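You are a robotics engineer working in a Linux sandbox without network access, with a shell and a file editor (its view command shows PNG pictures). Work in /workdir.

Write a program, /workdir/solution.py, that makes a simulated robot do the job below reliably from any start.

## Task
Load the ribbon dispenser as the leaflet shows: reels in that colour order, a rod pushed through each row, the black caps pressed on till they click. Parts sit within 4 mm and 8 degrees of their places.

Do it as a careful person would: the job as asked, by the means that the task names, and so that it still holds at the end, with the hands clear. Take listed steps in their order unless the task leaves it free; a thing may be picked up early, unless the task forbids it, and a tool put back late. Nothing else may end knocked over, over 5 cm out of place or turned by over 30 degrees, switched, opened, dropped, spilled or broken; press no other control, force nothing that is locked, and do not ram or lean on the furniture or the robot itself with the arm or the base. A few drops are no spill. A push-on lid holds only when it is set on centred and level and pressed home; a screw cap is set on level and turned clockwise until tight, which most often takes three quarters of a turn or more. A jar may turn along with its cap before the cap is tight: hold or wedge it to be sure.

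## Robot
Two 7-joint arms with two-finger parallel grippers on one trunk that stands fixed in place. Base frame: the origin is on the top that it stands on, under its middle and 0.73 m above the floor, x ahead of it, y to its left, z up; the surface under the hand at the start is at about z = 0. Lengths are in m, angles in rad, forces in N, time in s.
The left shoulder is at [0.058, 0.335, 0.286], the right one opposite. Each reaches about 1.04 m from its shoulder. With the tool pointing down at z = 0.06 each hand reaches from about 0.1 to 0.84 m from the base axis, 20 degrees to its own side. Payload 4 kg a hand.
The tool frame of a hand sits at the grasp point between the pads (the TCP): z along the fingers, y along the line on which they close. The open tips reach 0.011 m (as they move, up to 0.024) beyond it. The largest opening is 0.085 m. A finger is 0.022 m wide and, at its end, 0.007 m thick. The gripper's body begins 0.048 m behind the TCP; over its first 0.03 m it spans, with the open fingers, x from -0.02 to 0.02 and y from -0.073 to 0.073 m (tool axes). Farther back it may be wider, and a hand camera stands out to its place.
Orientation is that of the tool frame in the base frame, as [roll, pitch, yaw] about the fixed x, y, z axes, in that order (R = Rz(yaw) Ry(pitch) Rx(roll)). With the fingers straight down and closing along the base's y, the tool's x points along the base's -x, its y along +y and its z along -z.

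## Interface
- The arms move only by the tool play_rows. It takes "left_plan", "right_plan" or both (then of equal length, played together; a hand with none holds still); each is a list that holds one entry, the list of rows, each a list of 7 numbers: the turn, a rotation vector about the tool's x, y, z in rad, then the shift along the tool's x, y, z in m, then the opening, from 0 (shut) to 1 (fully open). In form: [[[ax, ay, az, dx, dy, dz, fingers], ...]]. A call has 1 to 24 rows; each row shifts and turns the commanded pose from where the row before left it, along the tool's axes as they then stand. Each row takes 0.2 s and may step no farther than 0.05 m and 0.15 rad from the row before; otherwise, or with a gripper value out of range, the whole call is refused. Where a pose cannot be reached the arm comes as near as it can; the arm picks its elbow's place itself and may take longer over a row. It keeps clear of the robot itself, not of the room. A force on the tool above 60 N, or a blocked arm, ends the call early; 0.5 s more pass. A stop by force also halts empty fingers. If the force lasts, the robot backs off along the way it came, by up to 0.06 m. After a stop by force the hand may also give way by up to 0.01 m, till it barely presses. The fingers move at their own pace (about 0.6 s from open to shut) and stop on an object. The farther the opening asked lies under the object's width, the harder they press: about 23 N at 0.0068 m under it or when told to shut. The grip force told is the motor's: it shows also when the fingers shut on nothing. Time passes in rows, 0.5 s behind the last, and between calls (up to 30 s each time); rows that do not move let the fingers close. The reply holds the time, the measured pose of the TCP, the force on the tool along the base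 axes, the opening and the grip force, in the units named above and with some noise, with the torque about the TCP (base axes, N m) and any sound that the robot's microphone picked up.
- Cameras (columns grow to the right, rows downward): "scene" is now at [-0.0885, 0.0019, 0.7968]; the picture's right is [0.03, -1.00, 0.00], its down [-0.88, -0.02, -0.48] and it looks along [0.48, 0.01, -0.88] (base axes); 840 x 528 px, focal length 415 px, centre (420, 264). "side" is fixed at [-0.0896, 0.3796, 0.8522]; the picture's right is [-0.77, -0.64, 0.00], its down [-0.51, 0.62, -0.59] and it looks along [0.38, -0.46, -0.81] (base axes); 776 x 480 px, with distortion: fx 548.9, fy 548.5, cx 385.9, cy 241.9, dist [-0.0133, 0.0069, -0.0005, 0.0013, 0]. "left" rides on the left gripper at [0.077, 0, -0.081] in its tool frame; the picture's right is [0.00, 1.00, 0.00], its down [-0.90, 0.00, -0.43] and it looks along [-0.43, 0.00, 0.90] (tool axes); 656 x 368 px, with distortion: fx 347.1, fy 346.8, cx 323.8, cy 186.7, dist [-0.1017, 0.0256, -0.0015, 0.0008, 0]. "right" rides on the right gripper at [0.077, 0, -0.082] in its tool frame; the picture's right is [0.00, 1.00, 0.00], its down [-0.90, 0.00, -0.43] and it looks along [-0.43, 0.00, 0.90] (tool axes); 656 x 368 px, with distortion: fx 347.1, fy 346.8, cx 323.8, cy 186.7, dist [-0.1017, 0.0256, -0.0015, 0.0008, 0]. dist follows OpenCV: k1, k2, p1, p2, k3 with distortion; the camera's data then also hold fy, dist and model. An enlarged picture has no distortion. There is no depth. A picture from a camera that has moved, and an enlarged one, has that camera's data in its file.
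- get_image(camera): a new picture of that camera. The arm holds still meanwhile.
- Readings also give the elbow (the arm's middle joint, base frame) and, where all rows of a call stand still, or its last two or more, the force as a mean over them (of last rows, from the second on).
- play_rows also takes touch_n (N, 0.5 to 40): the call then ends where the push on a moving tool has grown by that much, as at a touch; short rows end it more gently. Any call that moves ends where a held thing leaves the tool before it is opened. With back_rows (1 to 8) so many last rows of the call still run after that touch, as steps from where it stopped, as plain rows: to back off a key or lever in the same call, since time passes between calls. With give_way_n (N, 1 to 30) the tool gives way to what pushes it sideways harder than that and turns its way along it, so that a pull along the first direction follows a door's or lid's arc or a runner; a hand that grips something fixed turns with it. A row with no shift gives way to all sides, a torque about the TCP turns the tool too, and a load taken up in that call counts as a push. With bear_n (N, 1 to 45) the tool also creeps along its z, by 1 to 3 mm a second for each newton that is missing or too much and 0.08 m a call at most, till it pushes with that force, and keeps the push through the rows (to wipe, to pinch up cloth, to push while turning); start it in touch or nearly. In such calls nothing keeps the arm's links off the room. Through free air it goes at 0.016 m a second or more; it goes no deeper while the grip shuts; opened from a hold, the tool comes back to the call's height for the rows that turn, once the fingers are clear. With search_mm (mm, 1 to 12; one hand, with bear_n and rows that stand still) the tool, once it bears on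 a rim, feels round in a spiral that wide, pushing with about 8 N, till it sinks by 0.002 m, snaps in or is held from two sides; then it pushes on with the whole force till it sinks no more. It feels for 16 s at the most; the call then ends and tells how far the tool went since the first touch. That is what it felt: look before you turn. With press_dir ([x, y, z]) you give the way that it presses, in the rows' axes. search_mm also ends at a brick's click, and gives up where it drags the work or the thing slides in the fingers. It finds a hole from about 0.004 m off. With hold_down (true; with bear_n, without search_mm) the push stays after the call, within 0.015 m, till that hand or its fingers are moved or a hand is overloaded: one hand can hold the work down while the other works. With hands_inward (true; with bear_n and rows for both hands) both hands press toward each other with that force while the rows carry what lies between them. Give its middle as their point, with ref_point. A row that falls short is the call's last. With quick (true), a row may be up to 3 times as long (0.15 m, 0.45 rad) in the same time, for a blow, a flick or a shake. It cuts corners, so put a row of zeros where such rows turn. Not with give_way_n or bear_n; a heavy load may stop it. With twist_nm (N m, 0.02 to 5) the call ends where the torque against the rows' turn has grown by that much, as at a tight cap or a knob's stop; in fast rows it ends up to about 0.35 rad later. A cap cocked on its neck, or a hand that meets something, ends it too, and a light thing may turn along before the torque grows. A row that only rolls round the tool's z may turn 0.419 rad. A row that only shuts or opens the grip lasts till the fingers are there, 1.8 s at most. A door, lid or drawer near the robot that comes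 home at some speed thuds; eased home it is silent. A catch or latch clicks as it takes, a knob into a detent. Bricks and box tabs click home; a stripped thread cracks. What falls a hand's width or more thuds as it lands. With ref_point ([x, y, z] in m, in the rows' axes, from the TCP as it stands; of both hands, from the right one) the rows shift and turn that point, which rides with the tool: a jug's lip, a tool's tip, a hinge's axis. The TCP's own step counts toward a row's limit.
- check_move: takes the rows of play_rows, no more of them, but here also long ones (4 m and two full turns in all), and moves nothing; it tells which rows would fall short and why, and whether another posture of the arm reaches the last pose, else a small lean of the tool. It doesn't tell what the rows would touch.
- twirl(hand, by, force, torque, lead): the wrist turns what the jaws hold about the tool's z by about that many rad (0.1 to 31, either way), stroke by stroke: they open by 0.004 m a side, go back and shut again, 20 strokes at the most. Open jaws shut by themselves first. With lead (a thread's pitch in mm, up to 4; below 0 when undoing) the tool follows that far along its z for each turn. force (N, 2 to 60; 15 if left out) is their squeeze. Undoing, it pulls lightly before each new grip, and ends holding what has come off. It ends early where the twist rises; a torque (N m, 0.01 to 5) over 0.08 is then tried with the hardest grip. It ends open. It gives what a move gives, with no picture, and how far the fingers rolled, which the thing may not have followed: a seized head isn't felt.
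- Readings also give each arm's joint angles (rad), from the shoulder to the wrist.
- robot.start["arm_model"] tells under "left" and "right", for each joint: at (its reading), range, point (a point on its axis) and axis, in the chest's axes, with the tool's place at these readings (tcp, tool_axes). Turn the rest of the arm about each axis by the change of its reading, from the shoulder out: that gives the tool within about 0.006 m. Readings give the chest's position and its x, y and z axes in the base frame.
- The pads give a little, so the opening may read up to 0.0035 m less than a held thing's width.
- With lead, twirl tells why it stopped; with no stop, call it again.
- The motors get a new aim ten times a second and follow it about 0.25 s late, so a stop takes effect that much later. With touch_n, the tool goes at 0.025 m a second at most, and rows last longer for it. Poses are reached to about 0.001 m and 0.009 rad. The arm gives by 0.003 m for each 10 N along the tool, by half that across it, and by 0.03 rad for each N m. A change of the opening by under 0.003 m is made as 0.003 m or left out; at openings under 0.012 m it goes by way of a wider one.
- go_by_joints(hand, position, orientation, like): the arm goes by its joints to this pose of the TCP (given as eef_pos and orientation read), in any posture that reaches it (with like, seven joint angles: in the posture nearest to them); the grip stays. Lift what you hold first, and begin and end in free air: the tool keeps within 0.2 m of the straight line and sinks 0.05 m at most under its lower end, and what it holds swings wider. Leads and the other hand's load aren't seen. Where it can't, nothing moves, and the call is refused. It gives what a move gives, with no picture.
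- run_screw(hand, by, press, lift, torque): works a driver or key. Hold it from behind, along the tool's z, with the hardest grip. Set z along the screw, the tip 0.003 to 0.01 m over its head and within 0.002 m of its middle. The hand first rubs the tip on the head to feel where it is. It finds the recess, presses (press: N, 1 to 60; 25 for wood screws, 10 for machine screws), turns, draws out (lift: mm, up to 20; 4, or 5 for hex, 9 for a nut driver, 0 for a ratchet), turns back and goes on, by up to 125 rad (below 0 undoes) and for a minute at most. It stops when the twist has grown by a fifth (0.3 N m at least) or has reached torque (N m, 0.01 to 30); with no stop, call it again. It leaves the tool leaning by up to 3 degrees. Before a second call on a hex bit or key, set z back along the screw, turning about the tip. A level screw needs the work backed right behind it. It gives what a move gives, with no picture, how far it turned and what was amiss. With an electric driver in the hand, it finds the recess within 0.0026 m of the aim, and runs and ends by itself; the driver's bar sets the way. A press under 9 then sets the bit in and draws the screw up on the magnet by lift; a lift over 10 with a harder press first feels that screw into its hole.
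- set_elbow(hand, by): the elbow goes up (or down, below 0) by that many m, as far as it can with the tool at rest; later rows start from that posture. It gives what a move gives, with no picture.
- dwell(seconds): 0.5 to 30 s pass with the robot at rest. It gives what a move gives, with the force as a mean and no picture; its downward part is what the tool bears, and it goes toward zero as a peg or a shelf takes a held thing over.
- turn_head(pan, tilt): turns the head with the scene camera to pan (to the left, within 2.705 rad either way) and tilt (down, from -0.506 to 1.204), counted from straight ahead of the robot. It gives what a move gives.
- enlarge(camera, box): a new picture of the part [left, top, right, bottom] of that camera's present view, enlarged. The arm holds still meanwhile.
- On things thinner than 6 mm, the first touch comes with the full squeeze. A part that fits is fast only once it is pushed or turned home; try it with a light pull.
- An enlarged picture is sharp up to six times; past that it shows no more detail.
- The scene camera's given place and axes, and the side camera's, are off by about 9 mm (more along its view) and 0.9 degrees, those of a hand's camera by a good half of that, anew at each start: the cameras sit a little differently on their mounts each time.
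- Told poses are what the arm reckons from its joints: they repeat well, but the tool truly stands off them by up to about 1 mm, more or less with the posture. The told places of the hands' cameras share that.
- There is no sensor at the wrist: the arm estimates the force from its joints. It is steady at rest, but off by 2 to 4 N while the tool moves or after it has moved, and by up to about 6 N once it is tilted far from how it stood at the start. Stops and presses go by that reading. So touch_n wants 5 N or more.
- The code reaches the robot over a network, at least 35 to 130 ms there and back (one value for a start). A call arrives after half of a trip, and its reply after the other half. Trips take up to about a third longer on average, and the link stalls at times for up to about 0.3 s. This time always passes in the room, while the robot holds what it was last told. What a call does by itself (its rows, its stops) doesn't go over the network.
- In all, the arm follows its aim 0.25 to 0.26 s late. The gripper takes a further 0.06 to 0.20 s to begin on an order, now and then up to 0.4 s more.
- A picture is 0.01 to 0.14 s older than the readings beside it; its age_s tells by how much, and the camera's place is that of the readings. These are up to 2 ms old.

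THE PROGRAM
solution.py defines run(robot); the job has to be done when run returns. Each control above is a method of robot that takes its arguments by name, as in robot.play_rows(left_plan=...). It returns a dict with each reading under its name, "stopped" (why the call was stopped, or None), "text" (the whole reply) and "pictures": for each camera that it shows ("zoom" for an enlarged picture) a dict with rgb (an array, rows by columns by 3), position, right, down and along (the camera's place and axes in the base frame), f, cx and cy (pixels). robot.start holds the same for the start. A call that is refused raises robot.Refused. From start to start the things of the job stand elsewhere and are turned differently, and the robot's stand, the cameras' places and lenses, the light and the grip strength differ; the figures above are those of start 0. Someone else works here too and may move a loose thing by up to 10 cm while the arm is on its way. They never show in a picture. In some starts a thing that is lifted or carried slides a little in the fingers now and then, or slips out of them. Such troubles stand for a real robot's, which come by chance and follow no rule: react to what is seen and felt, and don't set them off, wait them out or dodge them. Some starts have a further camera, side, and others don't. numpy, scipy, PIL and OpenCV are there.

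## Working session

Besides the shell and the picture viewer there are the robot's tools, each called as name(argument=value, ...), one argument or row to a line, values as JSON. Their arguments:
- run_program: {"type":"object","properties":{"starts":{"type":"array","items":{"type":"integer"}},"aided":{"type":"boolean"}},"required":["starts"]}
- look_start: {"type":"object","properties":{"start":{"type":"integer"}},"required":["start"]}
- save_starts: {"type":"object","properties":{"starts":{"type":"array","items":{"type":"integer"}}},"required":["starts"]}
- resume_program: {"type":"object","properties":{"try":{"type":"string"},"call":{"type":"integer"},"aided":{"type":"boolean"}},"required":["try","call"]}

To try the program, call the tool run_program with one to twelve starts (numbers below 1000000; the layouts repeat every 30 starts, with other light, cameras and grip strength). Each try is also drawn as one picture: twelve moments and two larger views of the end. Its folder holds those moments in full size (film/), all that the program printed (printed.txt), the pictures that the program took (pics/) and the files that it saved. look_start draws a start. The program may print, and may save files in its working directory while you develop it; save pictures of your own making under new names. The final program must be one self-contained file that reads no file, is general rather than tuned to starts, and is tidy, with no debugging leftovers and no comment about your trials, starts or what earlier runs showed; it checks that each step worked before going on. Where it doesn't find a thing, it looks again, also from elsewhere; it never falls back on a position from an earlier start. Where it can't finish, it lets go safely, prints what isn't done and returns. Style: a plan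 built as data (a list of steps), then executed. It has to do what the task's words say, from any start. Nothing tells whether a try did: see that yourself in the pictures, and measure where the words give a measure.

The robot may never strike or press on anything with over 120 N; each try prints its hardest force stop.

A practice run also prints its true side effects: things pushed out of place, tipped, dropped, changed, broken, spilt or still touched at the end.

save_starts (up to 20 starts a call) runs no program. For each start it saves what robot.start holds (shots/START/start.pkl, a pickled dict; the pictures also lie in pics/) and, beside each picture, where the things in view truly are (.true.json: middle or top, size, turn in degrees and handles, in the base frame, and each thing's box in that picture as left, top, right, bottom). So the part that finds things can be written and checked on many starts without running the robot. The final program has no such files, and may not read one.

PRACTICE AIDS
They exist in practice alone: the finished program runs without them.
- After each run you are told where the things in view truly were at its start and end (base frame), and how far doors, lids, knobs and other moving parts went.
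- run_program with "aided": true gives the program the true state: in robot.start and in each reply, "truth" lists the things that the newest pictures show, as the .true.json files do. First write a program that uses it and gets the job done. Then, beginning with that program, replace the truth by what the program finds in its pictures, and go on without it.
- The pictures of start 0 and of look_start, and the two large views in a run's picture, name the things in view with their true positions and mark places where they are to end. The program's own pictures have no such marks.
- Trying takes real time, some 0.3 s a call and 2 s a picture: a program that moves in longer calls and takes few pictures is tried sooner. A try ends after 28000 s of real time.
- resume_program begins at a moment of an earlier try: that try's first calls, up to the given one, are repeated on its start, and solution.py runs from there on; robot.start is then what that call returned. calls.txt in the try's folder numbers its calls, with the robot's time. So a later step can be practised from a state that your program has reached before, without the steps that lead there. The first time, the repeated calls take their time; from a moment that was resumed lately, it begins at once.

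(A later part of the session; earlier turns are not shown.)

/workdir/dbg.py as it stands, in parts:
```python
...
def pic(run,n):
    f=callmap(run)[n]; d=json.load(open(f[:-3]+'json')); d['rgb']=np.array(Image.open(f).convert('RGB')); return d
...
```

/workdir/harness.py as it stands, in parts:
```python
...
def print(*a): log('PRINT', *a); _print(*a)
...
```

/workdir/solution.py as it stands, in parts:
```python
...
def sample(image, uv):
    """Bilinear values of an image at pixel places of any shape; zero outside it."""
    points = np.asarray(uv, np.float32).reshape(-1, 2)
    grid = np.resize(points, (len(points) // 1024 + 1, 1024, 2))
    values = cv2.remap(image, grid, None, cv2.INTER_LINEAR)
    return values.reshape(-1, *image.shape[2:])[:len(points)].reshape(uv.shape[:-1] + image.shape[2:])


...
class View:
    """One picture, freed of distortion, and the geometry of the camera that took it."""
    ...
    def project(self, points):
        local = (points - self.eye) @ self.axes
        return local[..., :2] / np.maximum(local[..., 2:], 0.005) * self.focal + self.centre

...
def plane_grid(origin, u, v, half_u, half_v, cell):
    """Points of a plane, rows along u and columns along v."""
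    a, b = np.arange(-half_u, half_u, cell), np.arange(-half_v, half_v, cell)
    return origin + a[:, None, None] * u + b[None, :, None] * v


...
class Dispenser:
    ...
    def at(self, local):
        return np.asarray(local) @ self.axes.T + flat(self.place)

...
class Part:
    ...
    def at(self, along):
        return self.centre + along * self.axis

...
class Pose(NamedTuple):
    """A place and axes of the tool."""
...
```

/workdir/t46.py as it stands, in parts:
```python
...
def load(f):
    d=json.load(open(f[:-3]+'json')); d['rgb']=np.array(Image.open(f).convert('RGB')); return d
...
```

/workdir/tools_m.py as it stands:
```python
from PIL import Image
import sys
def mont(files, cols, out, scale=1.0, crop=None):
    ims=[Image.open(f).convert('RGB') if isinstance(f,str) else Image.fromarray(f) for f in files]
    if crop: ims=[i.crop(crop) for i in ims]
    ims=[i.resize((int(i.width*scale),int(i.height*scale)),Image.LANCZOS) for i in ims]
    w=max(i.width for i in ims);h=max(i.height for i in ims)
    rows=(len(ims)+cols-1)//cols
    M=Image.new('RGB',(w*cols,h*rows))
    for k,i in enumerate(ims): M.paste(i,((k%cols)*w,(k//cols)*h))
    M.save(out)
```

run_program(
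  starts=[91266,91167,81166,81100,71168,71069,71234,91002],
  aided=true,
)

```text
start 91266: the program crashed; ended at 2 s after 2 calls; force stops 0; side effects: none; picture: runs/064_start91266/film.png
truly, at the start (base frame, m): green ribbon reel middle [0.242, 0.196, 0.036], turned 0.0 degrees; teal ribbon reel middle [0.337, 0.04, 0.036], turned 0.0 degrees; blue ribbon reel middle [0.242, 0.092, 0.036], turned 0.0 degrees; purple ribbon reel middle [0.337, 0.144, 0.036], turned 0.0 degrees; wooden rod middle [0.203, -0.338, 0.027], turned -157.0 degrees; pink ribbon reel middle [0.242, 0.144, 0.036], turned 0.0 degrees; red ribbon reel middle [0.337, 0.196, 0.036], turned 0.0 degrees; orange ribbon reel middle [0.242, 0.04, 0.036], turned 0.0 degrees; yellow ribbon reel middle [0.337, 0.092, 0.036], turned 0.0 degrees; wooden rod middle [0.161, -0.338, 0.027], turned -157.0 degrees; black end cap middle [0.172, 0.004, 0.022], turned 0.0 degrees; black end cap middle [0.172, 0.059, 0.022], turned 0.0 degrees; ribbon leaflet middle [0.547, -0.096, 0.133], turned -85.0 degrees; ribbon dispenser middle [0.285, -0.12, 0.036], turned -90.0 degrees; ribbon work board middle [0.275, -0.12, 0.013], turned -90.0 degrees
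truly, at the end (base frame, m): green ribbon reel middle [0.242, 0.196, 0.036], turned 0.0 degrees; teal ribbon reel middle [0.337, 0.04, 0.036], turned 0.0 degrees; blue ribbon reel middle [0.242, 0.092, 0.036], turned 0.0 degrees; purple ribbon reel middle [0.337, 0.144, 0.036], turned 0.0 degrees; wooden rod middle [0.203, -0.338, 0.027], turned -157.0 degrees; pink ribbon reel middle [0.242, 0.144, 0.036], turned 0.0 degrees; red ribbon reel middle [0.337, 0.196, 0.036], turned 0.0 degrees; orange ribbon reel middle [0.242, 0.04, 0.036], turned 0.0 degrees; yellow ribbon reel middle [0.337, 0.092, 0.036], turned 0.0 degrees; wooden rod middle [0.161, -0.338, 0.027], turned -157.0 degrees; black end cap middle [0.172, 0.004, 0.022], turned 0.0 degrees; black end cap middle [0.172, 0.059, 0.022], turned 0.0 degrees; ribbon leaflet middle [0.547, -0.096, 0.133], turned -85.0 degrees; ribbon dispenser middle [0.285, -0.12, 0.036], turned -90.0 degrees; ribbon work board middle [0.275, -0.12, 0.013], turned -90.0 degrees
Traceback (most recent call last):
  File "solution.py", line 6, in run
    r=robot.get_image(camera=side); out[side]=(r["pictures"][side], r[side+"_eef_pos"], r[side+"_orientation"], r[side+"_width"])
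                                                                    ~^^^^^^^^^^^^^^^^^
KeyError: 'left_eef_pos'

start 91167: the program crashed; ended at 2 s after 2 calls; force stops 0; side effects: none; picture: runs/064_start91167/film.png
truly, at the start (base frame, m): green ribbon reel middle [0.242, 0.246, 0.036], turned 0.0 degrees; teal ribbon reel middle [0.337, 0.09, 0.036], turned 0.0 degrees; blue ribbon reel middle [0.242, 0.142, 0.036], turned 0.0 degrees; purple ribbon reel middle [0.337, 0.194, 0.036], turned 0.0 degrees; wooden rod middle [0.203, -0.288, 0.027], turned -157.0 degrees; pink ribbon reel middle [0.242, 0.194, 0.036], turned 0.0 degrees; red ribbon reel middle [0.337, 0.246, 0.036], turned 0.0 degrees; orange ribbon reel middle [0.242, 0.09, 0.036], turned 0.0 degrees; yellow ribbon reel middle [0.337, 0.142, 0.036], turned 0.0 degrees; wooden rod middle [0.161, -0.288, 0.027], turned -157.0 degrees; black end cap middle [0.172, 0.054, 0.022], turned 0.0 degrees; black end cap middle [0.172, 0.109, 0.022], turned 0.0 degrees; ribbon leaflet middle [0.546, -0.057, 0.133], turned -93.0 degrees; ribbon dispenser middle [0.285, -0.07, 0.036], turned -90.0 degrees; ribbon work board middle [0.275, -0.07, 0.013], turned -90.0 degrees
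truly, at the end (base frame, m): green ribbon reel middle [0.242, 0.246, 0.036], turned 0.0 degrees; teal ribbon reel middle [0.337, 0.09, 0.036], turned 0.0 degrees; blue ribbon reel middle [0.242, 0.142, 0.036], turned 0.0 degrees; purple ribbon reel middle [0.337, 0.194, 0.036], turned 0.0 degrees; wooden rod middle [0.203, -0.288, 0.027], turned -157.0 degrees; pink ribbon reel middle [0.242, 0.194, 0.036], turned 0.0 degrees; red ribbon reel middle [0.337, 0.246, 0.036], turned 0.0 degrees; orange ribbon reel middle [0.242, 0.09, 0.036], turned 0.0 degrees; yellow ribbon reel middle [0.337, 0.142, 0.036], turned 0.0 degrees; wooden rod middle [0.161, -0.288, 0.027], turned -157.0 degrees; black end cap middle [0.172, 0.054, 0.022], turned 0.0 degrees; black end cap middle [0.172, 0.109, 0.022], turned 0.0 degrees; ribbon leaflet middle [0.546, -0.057, 0.133], turned -93.0 degrees; ribbon dispenser middle [0.285, -0.07, 0.036], turned -90.0 degrees; ribbon work board middle [0.275, -0.07, 0.013], turned -90.0 degrees
Traceback (most recent call last):
  File "solution.py", line 6, in run
    r=robot.get_image(camera=side); out[side]=(r["pictures"][side], r[side+"_eef_pos"], r[side+"_orientation"], r[side+"_width"])
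                                                                    ~^^^^^^^^^^^^^^^^^
KeyError: 'left_eef_pos'

start 81166: the program crashed; ended at 2 s after 2 calls; force stops 0; side effects: none; picture: runs/064_start81166/film.png
truly, at the start (base frame, m): green ribbon reel middle [0.242, 0.296, 0.036], turned 0.0 degrees; teal ribbon reel middle [0.337, 0.14, 0.036], turned 0.0 degrees; blue ribbon reel middle [0.242, 0.192, 0.036], turned 0.0 degrees; purple ribbon reel middle [0.337, 0.244, 0.036], turned 0.0 degrees; wooden rod middle [0.203, -0.238, 0.027], turned -157.0 degrees; pink ribbon reel middle [0.242, 0.244, 0.036], turned 0.0 degrees; red ribbon reel middle [0.337, 0.296, 0.036], turned 0.0 degrees; orange ribbon reel middle [0.242, 0.14, 0.036], turned 0.0 degrees; yellow ribbon reel middle [0.337, 0.192, 0.036], turned 0.0 degrees; wooden rod middle [0.161, -0.238, 0.027], turned -157.0 degrees; black end cap middle [0.172, 0.104, 0.022], turned 0.0 degrees; black end cap middle [0.172, 0.159, 0.022], turned 0.0 degrees; ribbon leaflet middle [0.551, -0.022, 0.133], turned -91.0 degrees; ribbon dispenser middle [0.285, -0.02, 0.036], turned -90.0 degrees; ribbon work board middle [0.275, -0.02, 0.013], turned -90.0 degrees
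truly, at the end (base frame, m): green ribbon reel middle [0.242, 0.296, 0.036], turned 0.0 degrees; teal ribbon reel middle [0.337, 0.14, 0.036], turned 0.0 degrees; blue ribbon reel middle [0.242, 0.192, 0.036], turned 0.0 degrees; purple ribbon reel middle [0.337, 0.244, 0.036], turned 0.0 degrees; wooden rod middle [0.203, -0.238, 0.027], turned -157.0 degrees; pink ribbon reel middle [0.242, 0.244, 0.036], turned 0.0 degrees; red ribbon reel middle [0.337, 0.296, 0.036], turned 0.0 degrees; orange ribbon reel middle [0.242, 0.14, 0.036], turned 0.0 degrees; yellow ribbon reel middle [0.337, 0.192, 0.036], turned 0.0 degrees; wooden rod middle [0.161, -0.238, 0.027], turned -157.0 degrees; black end cap middle [0.172, 0.104, 0.022], turned 0.0 degrees; black end cap middle [0.172, 0.159, 0.022], turned 0.0 degrees; ribbon leaflet middle [0.551, -0.022, 0.133], turned -91.0 degrees; ribbon dispenser middle [0.285, -0.02, 0.036], turned -90.0 degrees; ribbon work board middle [0.275, -0.02, 0.013], turned -90.0 degrees
Traceback (most recent call last):
  File "solution.py", line 6, in run
    r=robot.get_image(camera=side); out[side]=(r["pictures"][side], r[side+"_eef_pos"], r[side+"_orientation"], r[side+"_width"])
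                                                                    ~^^^^^^^^^^^^^^^^^
KeyError: 'left_eef_pos'

start 81100: the program crashed; ended at 2 s after 2 calls; force stops 0; side effects: none; picture: runs/064_start81100/film.png
truly, at the start (base frame, m): green ribbon reel middle [0.292, 0.196, 0.036], turned 0.0 degrees; teal ribbon reel middle [0.387, 0.04, 0.036], turned 0.0 degrees; blue ribbon reel middle [0.292, 0.092, 0.036], turned 0.0 degrees; purple ribbon reel middle [0.387, 0.144, 0.036], turned 0.0 degrees; wooden rod middle [0.253, -0.337, 0.027], turned -157.0 degrees; pink ribbon reel middle [0.292, 0.144, 0.036], turned 0.0 degrees; red ribbon reel middle [0.387, 0.196, 0.036], turned 0.0 degrees; orange ribbon reel middle [0.292, 0.04, 0.036], turned 0.0 degrees; yellow ribbon reel middle [0.387, 0.092, 0.036], turned 0.0 degrees; wooden rod middle [0.211, -0.338, 0.027], turned -157.0 degrees; black end cap middle [0.222, 0.004, 0.022], turned 0.0 degrees; black end cap middle [0.222, 0.059, 0.022], turned 0.0 degrees; ribbon leaflet middle [0.598, -0.057, 0.133], turned -85.0 degrees; ribbon dispenser middle [0.335, -0.12, 0.036], turned -90.0 degrees; ribbon work board middle [0.325, -0.12, 0.013], turned -90.0 degrees
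truly, at the end (base frame, m): green ribbon reel middle [0.292, 0.196, 0.036], turned 0.0 degrees; teal ribbon reel middle [0.387, 0.04, 0.036], turned 0.0 degrees; blue ribbon reel middle [0.292, 0.092, 0.036], turned 0.0 degrees; purple ribbon reel middle [0.387, 0.144, 0.036], turned 0.0 degrees; wooden rod middle [0.253, -0.337, 0.027], turned -157.0 degrees; pink ribbon reel middle [0.292, 0.144, 0.036], turned 0.0 degrees; red ribbon reel middle [0.387, 0.196, 0.036], turned 0.0 degrees; orange ribbon reel middle [0.292, 0.04, 0.036], turned 0.0 degrees; yellow ribbon reel middle [0.387, 0.092, 0.036], turned 0.0 degrees; wooden rod middle [0.211, -0.338, 0.027], turned -157.0 degrees; black end cap middle [0.222, 0.004, 0.022], turned 0.0 degrees; black end cap middle [0.222, 0.059, 0.022], turned 0.0 degrees; ribbon leaflet middle [0.598, -0.057, 0.133], turned -85.0 degrees; ribbon dispenser middle [0.335, -0.12, 0.036], turned -90.0 degrees; ribbon work board middle [0.325, -0.12, 0.013], turned -90.0 degrees
Traceback (most recent call last):
  File "solution.py", line 6, in run
    r=robot.get_image(camera=side); out[side]=(r["pictures"][side], r[side+"_eef_pos"], r[side+"_orientation"], r[side+"_width"])
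                                                                    ~^^^^^^^^^^^^^^^^^
KeyError: 'left_eef_pos'

start 71168: the program crashed; ended at 2 s after 2 calls; force stops 0; side effects: none; picture: runs/064_start71168/film.png
truly, at the start (base frame, m): green ribbon reel middle [0.292, 0.246, 0.036], turned 0.0 degrees; teal ribbon reel middle [0.387, 0.09, 0.036], turned 0.0 degrees; blue ribbon reel middle [0.292, 0.142, 0.036], turned 0.0 degrees; purple ribbon reel middle [0.387, 0.194, 0.036], turned 0.0 degrees; wooden rod middle [0.253, -0.288, 0.027], turned -157.0 degrees; pink ribbon reel middle [0.292, 0.194, 0.036], turned 0.0 degrees; red ribbon reel middle [0.387, 0.246, 0.036], turned 0.0 degrees; orange ribbon reel middle [0.292, 0.09, 0.036], turned 0.0 degrees; yellow ribbon reel middle [0.387, 0.142, 0.036], turned 0.0 degrees; wooden rod middle [0.211, -0.288, 0.027], turned -157.0 degrees; black end cap middle [0.222, 0.054, 0.022], turned 0.0 degrees; black end cap middle [0.222, 0.109, 0.022], turned 0.0 degrees; ribbon leaflet middle [0.59, -0.088, 0.133], turned -89.0 degrees; ribbon dispenser middle [0.335, -0.07, 0.036], turned -90.0 degrees; ribbon work board middle [0.325, -0.07, 0.013], turned -90.0 degrees
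truly, at the end (base frame, m): green ribbon reel middle [0.292, 0.246, 0.036], turned 0.0 degrees; teal ribbon reel middle [0.387, 0.09, 0.036], turned 0.0 degrees; blue ribbon reel middle [0.292, 0.142, 0.036], turned 0.0 degrees; purple ribbon reel middle [0.387, 0.194, 0.036], turned 0.0 degrees; wooden rod middle [0.253, -0.288, 0.027], turned -157.0 degrees; pink ribbon reel middle [0.292, 0.194, 0.036], turned 0.0 degrees; red ribbon reel middle [0.387, 0.246, 0.036], turned 0.0 degrees; orange ribbon reel middle [0.292, 0.09, 0.036], turned 0.0 degrees; yellow ribbon reel middle [0.387, 0.142, 0.036], turned 0.0 degrees; wooden rod middle [0.211, -0.288, 0.027], turned -157.0 degrees; black end cap middle [0.222, 0.054, 0.022], turned 0.0 degrees; black end cap middle [0.222, 0.109, 0.022], turned 0.0 degrees; ribbon leaflet middle [0.59, -0.088, 0.133], turned -89.0 degrees; ribbon dispenser middle [0.335, -0.07, 0.036], turned -90.0 degrees; ribbon work board middle [0.325, -0.07, 0.013], turned -90.0 degrees
Traceback (most recent call last):
  File "solution.py", line 6, in run
    r=robot.get_image(camera=side); out[side]=(r["pictures"][side], r[side+"_eef_pos"], r[side+"_orientation"], r[side+"_width"])
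                                                                    ~^^^^^^^^^^^^^^^^^
KeyError: 'left_eef_pos'

start 71069: the program crashed; ended at 2 s after 2 calls; force stops 0; side effects: none; picture: runs/064_start71069/film.png
truly, at the start (base frame, m): green ribbon reel middle [0.242, 0.296, 0.036], turned 0.0 degrees; teal ribbon reel middle [0.337, 0.14, 0.036], turned 0.0 degrees; blue ribbon reel middle [0.242, 0.192, 0.036], turned 0.0 degrees; purple ribbon reel middle [0.337, 0.244, 0.036], turned 0.0 degrees; wooden rod middle [0.203, -0.238, 0.027], turned -157.0 degrees; pink ribbon reel middle [0.242, 0.244, 0.036], turned 0.0 degrees; red ribbon reel middle [0.337, 0.296, 0.036], turned 0.0 degrees; orange ribbon reel middle [0.242, 0.14, 0.036], turned 0.0 degrees; yellow ribbon reel middle [0.337, 0.192, 0.036], turned 0.0 degrees; wooden rod middle [0.161, -0.238, 0.027], turned -157.0 degrees; black end cap middle [0.172, 0.104, 0.022], turned 0.0 degrees; black end cap middle [0.172, 0.159, 0.022], turned 0.0 degrees; ribbon leaflet middle [0.554, -0.055, 0.133], turned -88.0 degrees; ribbon dispenser middle [0.285, -0.02, 0.036], turned -90.0 degrees; ribbon work board middle [0.275, -0.02, 0.013], turned -90.0 degrees
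truly, at the end (base frame, m): green ribbon reel middle [0.242, 0.296, 0.036], turned 0.0 degrees; teal ribbon reel middle [0.337, 0.14, 0.036], turned 0.0 degrees; blue ribbon reel middle [0.242, 0.192, 0.036], turned 0.0 degrees; purple ribbon reel middle [0.337, 0.244, 0.036], turned 0.0 degrees; wooden rod middle [0.203, -0.238, 0.027], turned -157.0 degrees; pink ribbon reel middle [0.242, 0.244, 0.036], turned 0.0 degrees; red ribbon reel middle [0.337, 0.296, 0.036], turned 0.0 degrees; orange ribbon reel middle [0.242, 0.14, 0.036], turned 0.0 degrees; yellow ribbon reel middle [0.337, 0.192, 0.036], turned 0.0 degrees; wooden rod middle [0.161, -0.238, 0.027], turned -157.0 degrees; black end cap middle [0.172, 0.104, 0.022], turned 0.0 degrees; black end cap middle [0.172, 0.159, 0.022], turned 0.0 degrees; ribbon leaflet middle [0.554, -0.055, 0.133], turned -88.0 degrees; ribbon dispenser middle [0.285, -0.02, 0.036], turned -90.0 degrees; ribbon work board middle [0.275, -0.02, 0.013], turned -90.0 degrees
Traceback (most recent call last):
  File "solution.py", line 6, in run
    r=robot.get_image(camera=side); out[side]=(r["pictures"][side], r[side+"_eef_pos"], r[side+"_orientation"], r[side+"_width"])
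                                                                    ~^^^^^^^^^^^^^^^^^
KeyError: 'left_eef_pos'

start 71234: the program crashed; ended at 2 s after 2 calls; force stops 0; side effects: none; picture: runs/064_start71234/film.png
truly, at the start (base frame, m): green ribbon reel middle [0.242, 0.296, 0.036], turned 0.0 degrees; teal ribbon reel middle [0.337, 0.14, 0.036], turned 0.0 degrees; blue ribbon reel middle [0.242, 0.192, 0.036], turned 0.0 degrees; purple ribbon reel middle [0.337, 0.244, 0.036], turned 0.0 degrees; wooden rod middle [0.203, -0.238, 0.027], turned -157.0 degrees; pink ribbon reel middle [0.242, 0.244, 0.036], turned 0.0 degrees; red ribbon reel middle [0.337, 0.296, 0.036], turned 0.0 degrees; orange ribbon reel middle [0.242, 0.14, 0.036], turned 0.0 degrees; yellow ribbon reel middle [0.337, 0.192, 0.036], turned 0.0 degrees; wooden rod middle [0.161, -0.238, 0.027], turned -157.0 degrees; black end cap middle [0.172, 0.104, 0.022], turned 0.0 degrees; black end cap middle [0.172, 0.159, 0.022], turned 0.0 degrees; ribbon leaflet middle [0.556, -0.02, 0.133], turned -88.0 degrees; ribbon dispenser middle [0.285, -0.02, 0.036], turned -90.0 degrees; ribbon work board middle [0.275, -0.02, 0.013], turned -90.0 degrees
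truly, at the end (base frame, m): green ribbon reel middle [0.242, 0.296, 0.036], turned 0.0 degrees; teal ribbon reel middle [0.337, 0.14, 0.036], turned 0.0 degrees; blue ribbon reel middle [0.242, 0.192, 0.036], turned 0.0 degrees; purple ribbon reel middle [0.337, 0.244, 0.036], turned 0.0 degrees; wooden rod middle [0.203, -0.238, 0.027], turned -157.0 degrees; pink ribbon reel middle [0.242, 0.244, 0.036], turned 0.0 degrees; red ribbon reel middle [0.337, 0.296, 0.036], turned 0.0 degrees; orange ribbon reel middle [0.242, 0.14, 0.036], turned 0.0 degrees; yellow ribbon reel middle [0.337, 0.192, 0.036], turned 0.0 degrees; wooden rod middle [0.161, -0.238, 0.027], turned -157.0 degrees; black end cap middle [0.172, 0.104, 0.022], turned 0.0 degrees; black end cap middle [0.172, 0.159, 0.022], turned 0.0 degrees; ribbon leaflet middle [0.556, -0.02, 0.133], turned -88.0 degrees; ribbon dispenser middle [0.285, -0.02, 0.036], turned -90.0 degrees; ribbon work board middle [0.275, -0.02, 0.013], turned -90.0 degrees
Traceback (most recent call last):
  File "solution.py", line 6, in run
    r=robot.get_image(camera=side); out[side]=(r["pictures"][side], r[side+"_eef_pos"], r[side+"_orientation"], r[side+"_width"])
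                                                                    ~^^^^^^^^^^^^^^^^^
KeyError: 'left_eef_pos'

start 91002: the program crashed; ended at 2 s after 2 calls; force stops 0; side effects: none; picture: runs/064_start91002/film.png
truly, at the start (base frame, m): green ribbon reel middle [0.242, 0.296, 0.036], turned 0.0 degrees; teal ribbon reel middle [0.337, 0.14, 0.036], turned 0.0 degrees; blue ribbon reel middle [0.242, 0.192, 0.036], turned 0.0 degrees; purple ribbon reel middle [0.337, 0.244, 0.036], turned 0.0 degrees; wooden rod middle [0.203, -0.238, 0.027], turned -157.0 degrees; pink ribbon reel middle [0.242, 0.244, 0.036], turned 0.0 degrees; red ribbon reel middle [0.337, 0.296, 0.036], turned 0.0 degrees; orange ribbon reel middle [0.242, 0.14, 0.036], turned 0.0 degrees; yellow ribbon reel middle [0.337, 0.192, 0.036], turned 0.0 degrees; wooden rod middle [0.161, -0.238, 0.027], turned -157.0 degrees; black end cap middle [0.172, 0.104, 0.022], turned 0.0 degrees; black end cap middle [0.172, 0.159, 0.022], turned 0.0 degrees; ribbon leaflet middle [0.526, -0.018, 0.133], turned -91.0 degrees; ribbon dispenser middle [0.285, -0.02, 0.036], turned -90.0 degrees; ribbon work board middle [0.275, -0.02, 0.013], turned -90.0 degrees
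truly, at the end (base frame, m): green ribbon reel middle [0.242, 0.296, 0.036], turned 0.0 degrees; teal ribbon reel middle [0.337, 0.14, 0.036], turned 0.0 degrees; blue ribbon reel middle [0.242, 0.192, 0.036], turned 0.0 degrees; purple ribbon reel middle [0.337, 0.244, 0.036], turned 0.0 degrees; wooden rod middle [0.203, -0.238, 0.027], turned -157.0 degrees; pink ribbon reel middle [0.242, 0.244, 0.036], turned 0.0 degrees; red ribbon reel middle [0.337, 0.296, 0.036], turned 0.0 degrees; orange ribbon reel middle [0.242, 0.14, 0.036], turned 0.0 degrees; yellow ribbon reel middle [0.337, 0.192, 0.036], turned 0.0 degrees; wooden rod middle [0.161, -0.238, 0.027], turned -157.0 degrees; black end cap middle [0.172, 0.104, 0.022], turned 0.0 degrees; black end cap middle [0.172, 0.159, 0.022], turned 0.0 degrees; ribbon leaflet middle [0.526, -0.018, 0.133], turned -91.0 degrees; ribbon dispenser middle [0.285, -0.02, 0.036], turned -90.0 degrees; ribbon work board middle [0.275, -0.02, 0.013], turned -90.0 degrees
Traceback (most recent call last):
  File "solution.py", line 6, in run
    r=robot.get_image(camera=side); out[side]=(r["pictures"][side], r[side+"_eef_pos"], r[side+"_orientation"], r[side+"_width"])
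                                                                    ~^^^^^^^^^^^^^^^^^
KeyError: 'left_eef_pos'
```

```bash
cd /workdir && cp final_v4.py solution.py && cat > t68.py <<'EOF'
from dbg import *
ims=[]
for f in sorted(glob.glob('runs/064_*/shut.pkl')):
    st=f.split('_')[1].split('/')[0]; cams,F=pickle.load(open(glob.glob(f'cals/*{st}.pkl')[0],'rb')); d=pickle.load(open(f,'rb'))
    for side in ('left','right'):
        p,pos,ori,w=d[side]; v=View(p,cams[side]); P=Pose(np.array(pos),Rotation.from_euler('xyz',ori).as_matrix())
        g=plane_grid(np.array([.011,0,.008]),-Z,Y,.025,.02,.0002); im=np.uint8(sample(v.rgb,v.project(P.at(g)))).copy(); im[::10,100]=(255,0,0); ims.append(im)
mont(ims,6,'v.png',1)
EOF
python3 t68.py
```

```text
Traceback (most recent call last):
  File "/workdir/t68.py", line 8, in <module>
    mont(ims,6,'v.png',1)
    ~~~~^^^^^^^^^^^^^^^^^
  File "/workdir/tools_m.py", line 7, in mont
    w=max(i.width for i in ims);h=max(i.height for i in ims)
ValueError: max() iterable argument is empty
```

View /workdir/v.png

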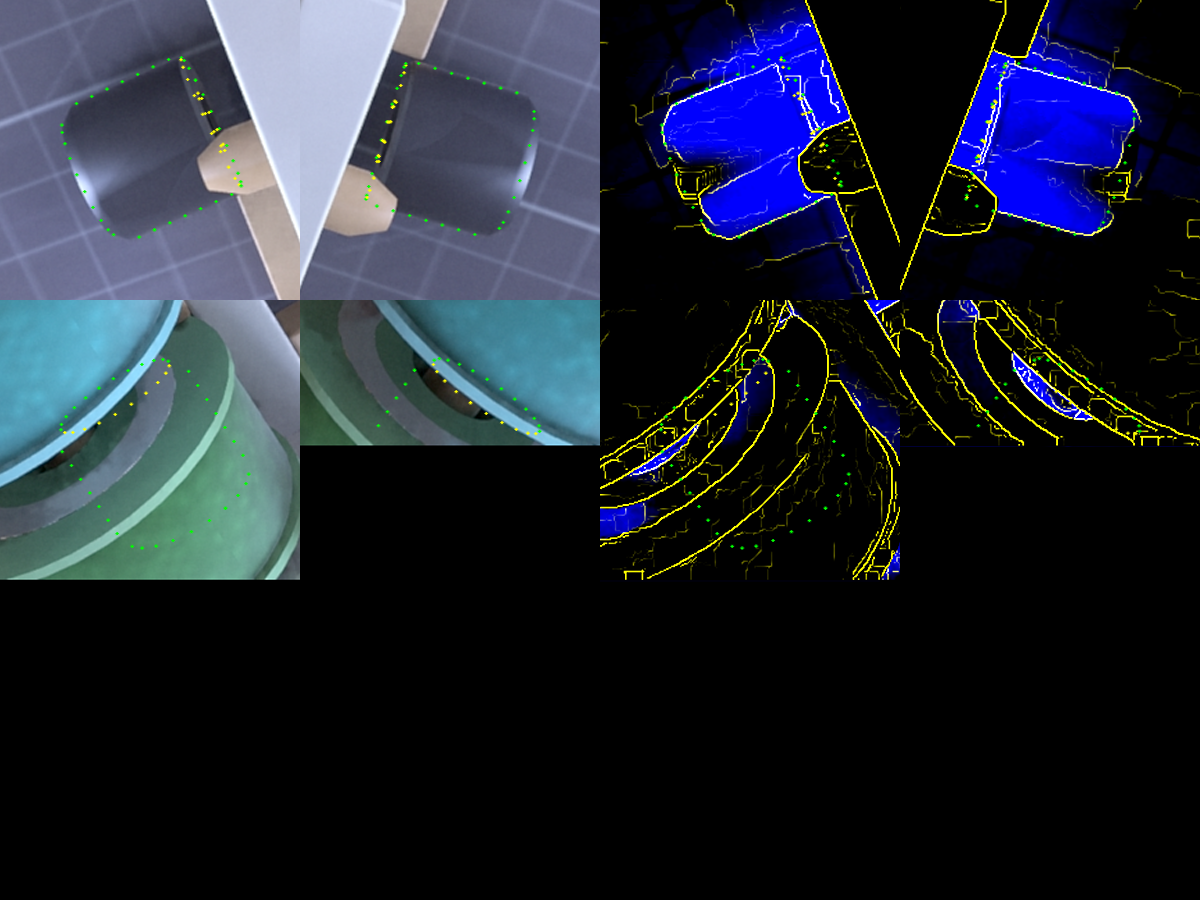

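save_starts(
  starts=[91266,91167,81166,81100,71168,71069,71234,91002],
)

```text
shots/91266: start.pkl, pics/000_scene.true.json, pics/000_right.true.json, pics/000_left.true.json, pics/000_side.true.json
shots/91167: start.pkl, pics/000_scene.true.json, pics/000_right.true.json, pics/000_left.true.json, pics/000_side.true.json
shots/81166: start.pkl, pics/000_scene.true.json, pics/000_right.true.json, pics/000_left.true.json, pics/000_side.true.json
shots/81100: start.pkl, pics/000_scene.true.json, pics/000_right.true.json, pics/000_left.true.json, pics/000_side.true.json
shots/71168: start.pkl, pics/000_scene.true.json, pics/000_right.true.json, pics/000_left.true.json, pics/000_side.true.json
shots/71069: start.pkl, pics/000_scene.true.json, pics/000_right.true.json, pics/000_left.true.json, pics/000_side.true.json
shots/71234: start.pkl, pics/000_scene.true.json, pics/000_right.true.json, pics/000_left.true.json, pics/000_side.true.json
shots/91002: start.pkl, pics/000_scene.true.json, pics/000_right.true.json, pics/000_left.true.json, pics/000_side.true.json
```

```bash
cd /workdir && cat > t68.py <<'EOF'
from dbg import *
def load(st):
    run=f'064_start{st}'; cams,F=pickle.load(open(glob.glob(f'cals/*{st}.pkl')[0],'rb')); S=pickle.load(open(f'shots/{st}/start.pkl','rb'))
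    P0=Pose(np.array(S['left_eef_pos']),Rotation.from_euler('xyz',S['left_orientation']).as_matrix()); v0=View(S['pictures']['left'],cams['left'])
    seat=(v0.told_eye-P0.p)@P0.R; rel=P0.R.T@v0.told_axes
    v=View(pic(run,2),cams['left']); R=v.told_axes@rel.T; return v,Pose(v.told_eye-R@seat,R),seat,cams,F
STS=[91266, 91167, 81166, 81100, 71168, 71069, 71234, 91002]
if __name__=='__main__':
    ims=[]
    for st in STS:
        v,P,seat,cams,F=load(st); print(st,'seat',seat*1000,'mount',cams['left'].mount*1000)
        g=plane_grid(np.array([.011,0,.0]),-Z,Y,.035,.03,.0002); im=np.uint8(sample(v.rgb,v.project(P.at(g)))).copy(); im[::10,150]=(255,0,0); ims.append(im)
    mont(ims,4,'v.png',1)
EOF
python3 t68.py
```

```text
91266 seat [ 78.1   0.1 -82.3] mount [-1.5  0.3 14.6 -3.9  4.4  2.4]
91167 seat [ 77.9   0.7 -82.2] mount [-2.  -3.2  2.6  2.   6.2  7.1]
81166 seat [ 77.7  -0.2 -81.9] mount [-1.6  3.1 -2.3 -0.6  0.7 -6.8]
81100 seat [ 75.8  -0.4 -82.2] mount [-1.4 -4.6  5.6 -4.6  0.5 -2.1]
71168 seat [ 76.4   0.6 -82.2] mount [ 4.6 -3.2  4.3  3.5 10.6  6.8]
71069 seat [ 77.8   0.2 -82. ] mount [ 0.9 -0.8 -3.1 -2.7 -6.7  1.1]
71234 seat [ 77.2   0.9 -82. ] mount [ 4.6  2.3  4.8  2.1 -1.  -1.8]
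91002 seat [ 77.7   0.5 -82. ] mount [-1.5  0.6 -9.2 -4.8 -1.7 10. ]
```

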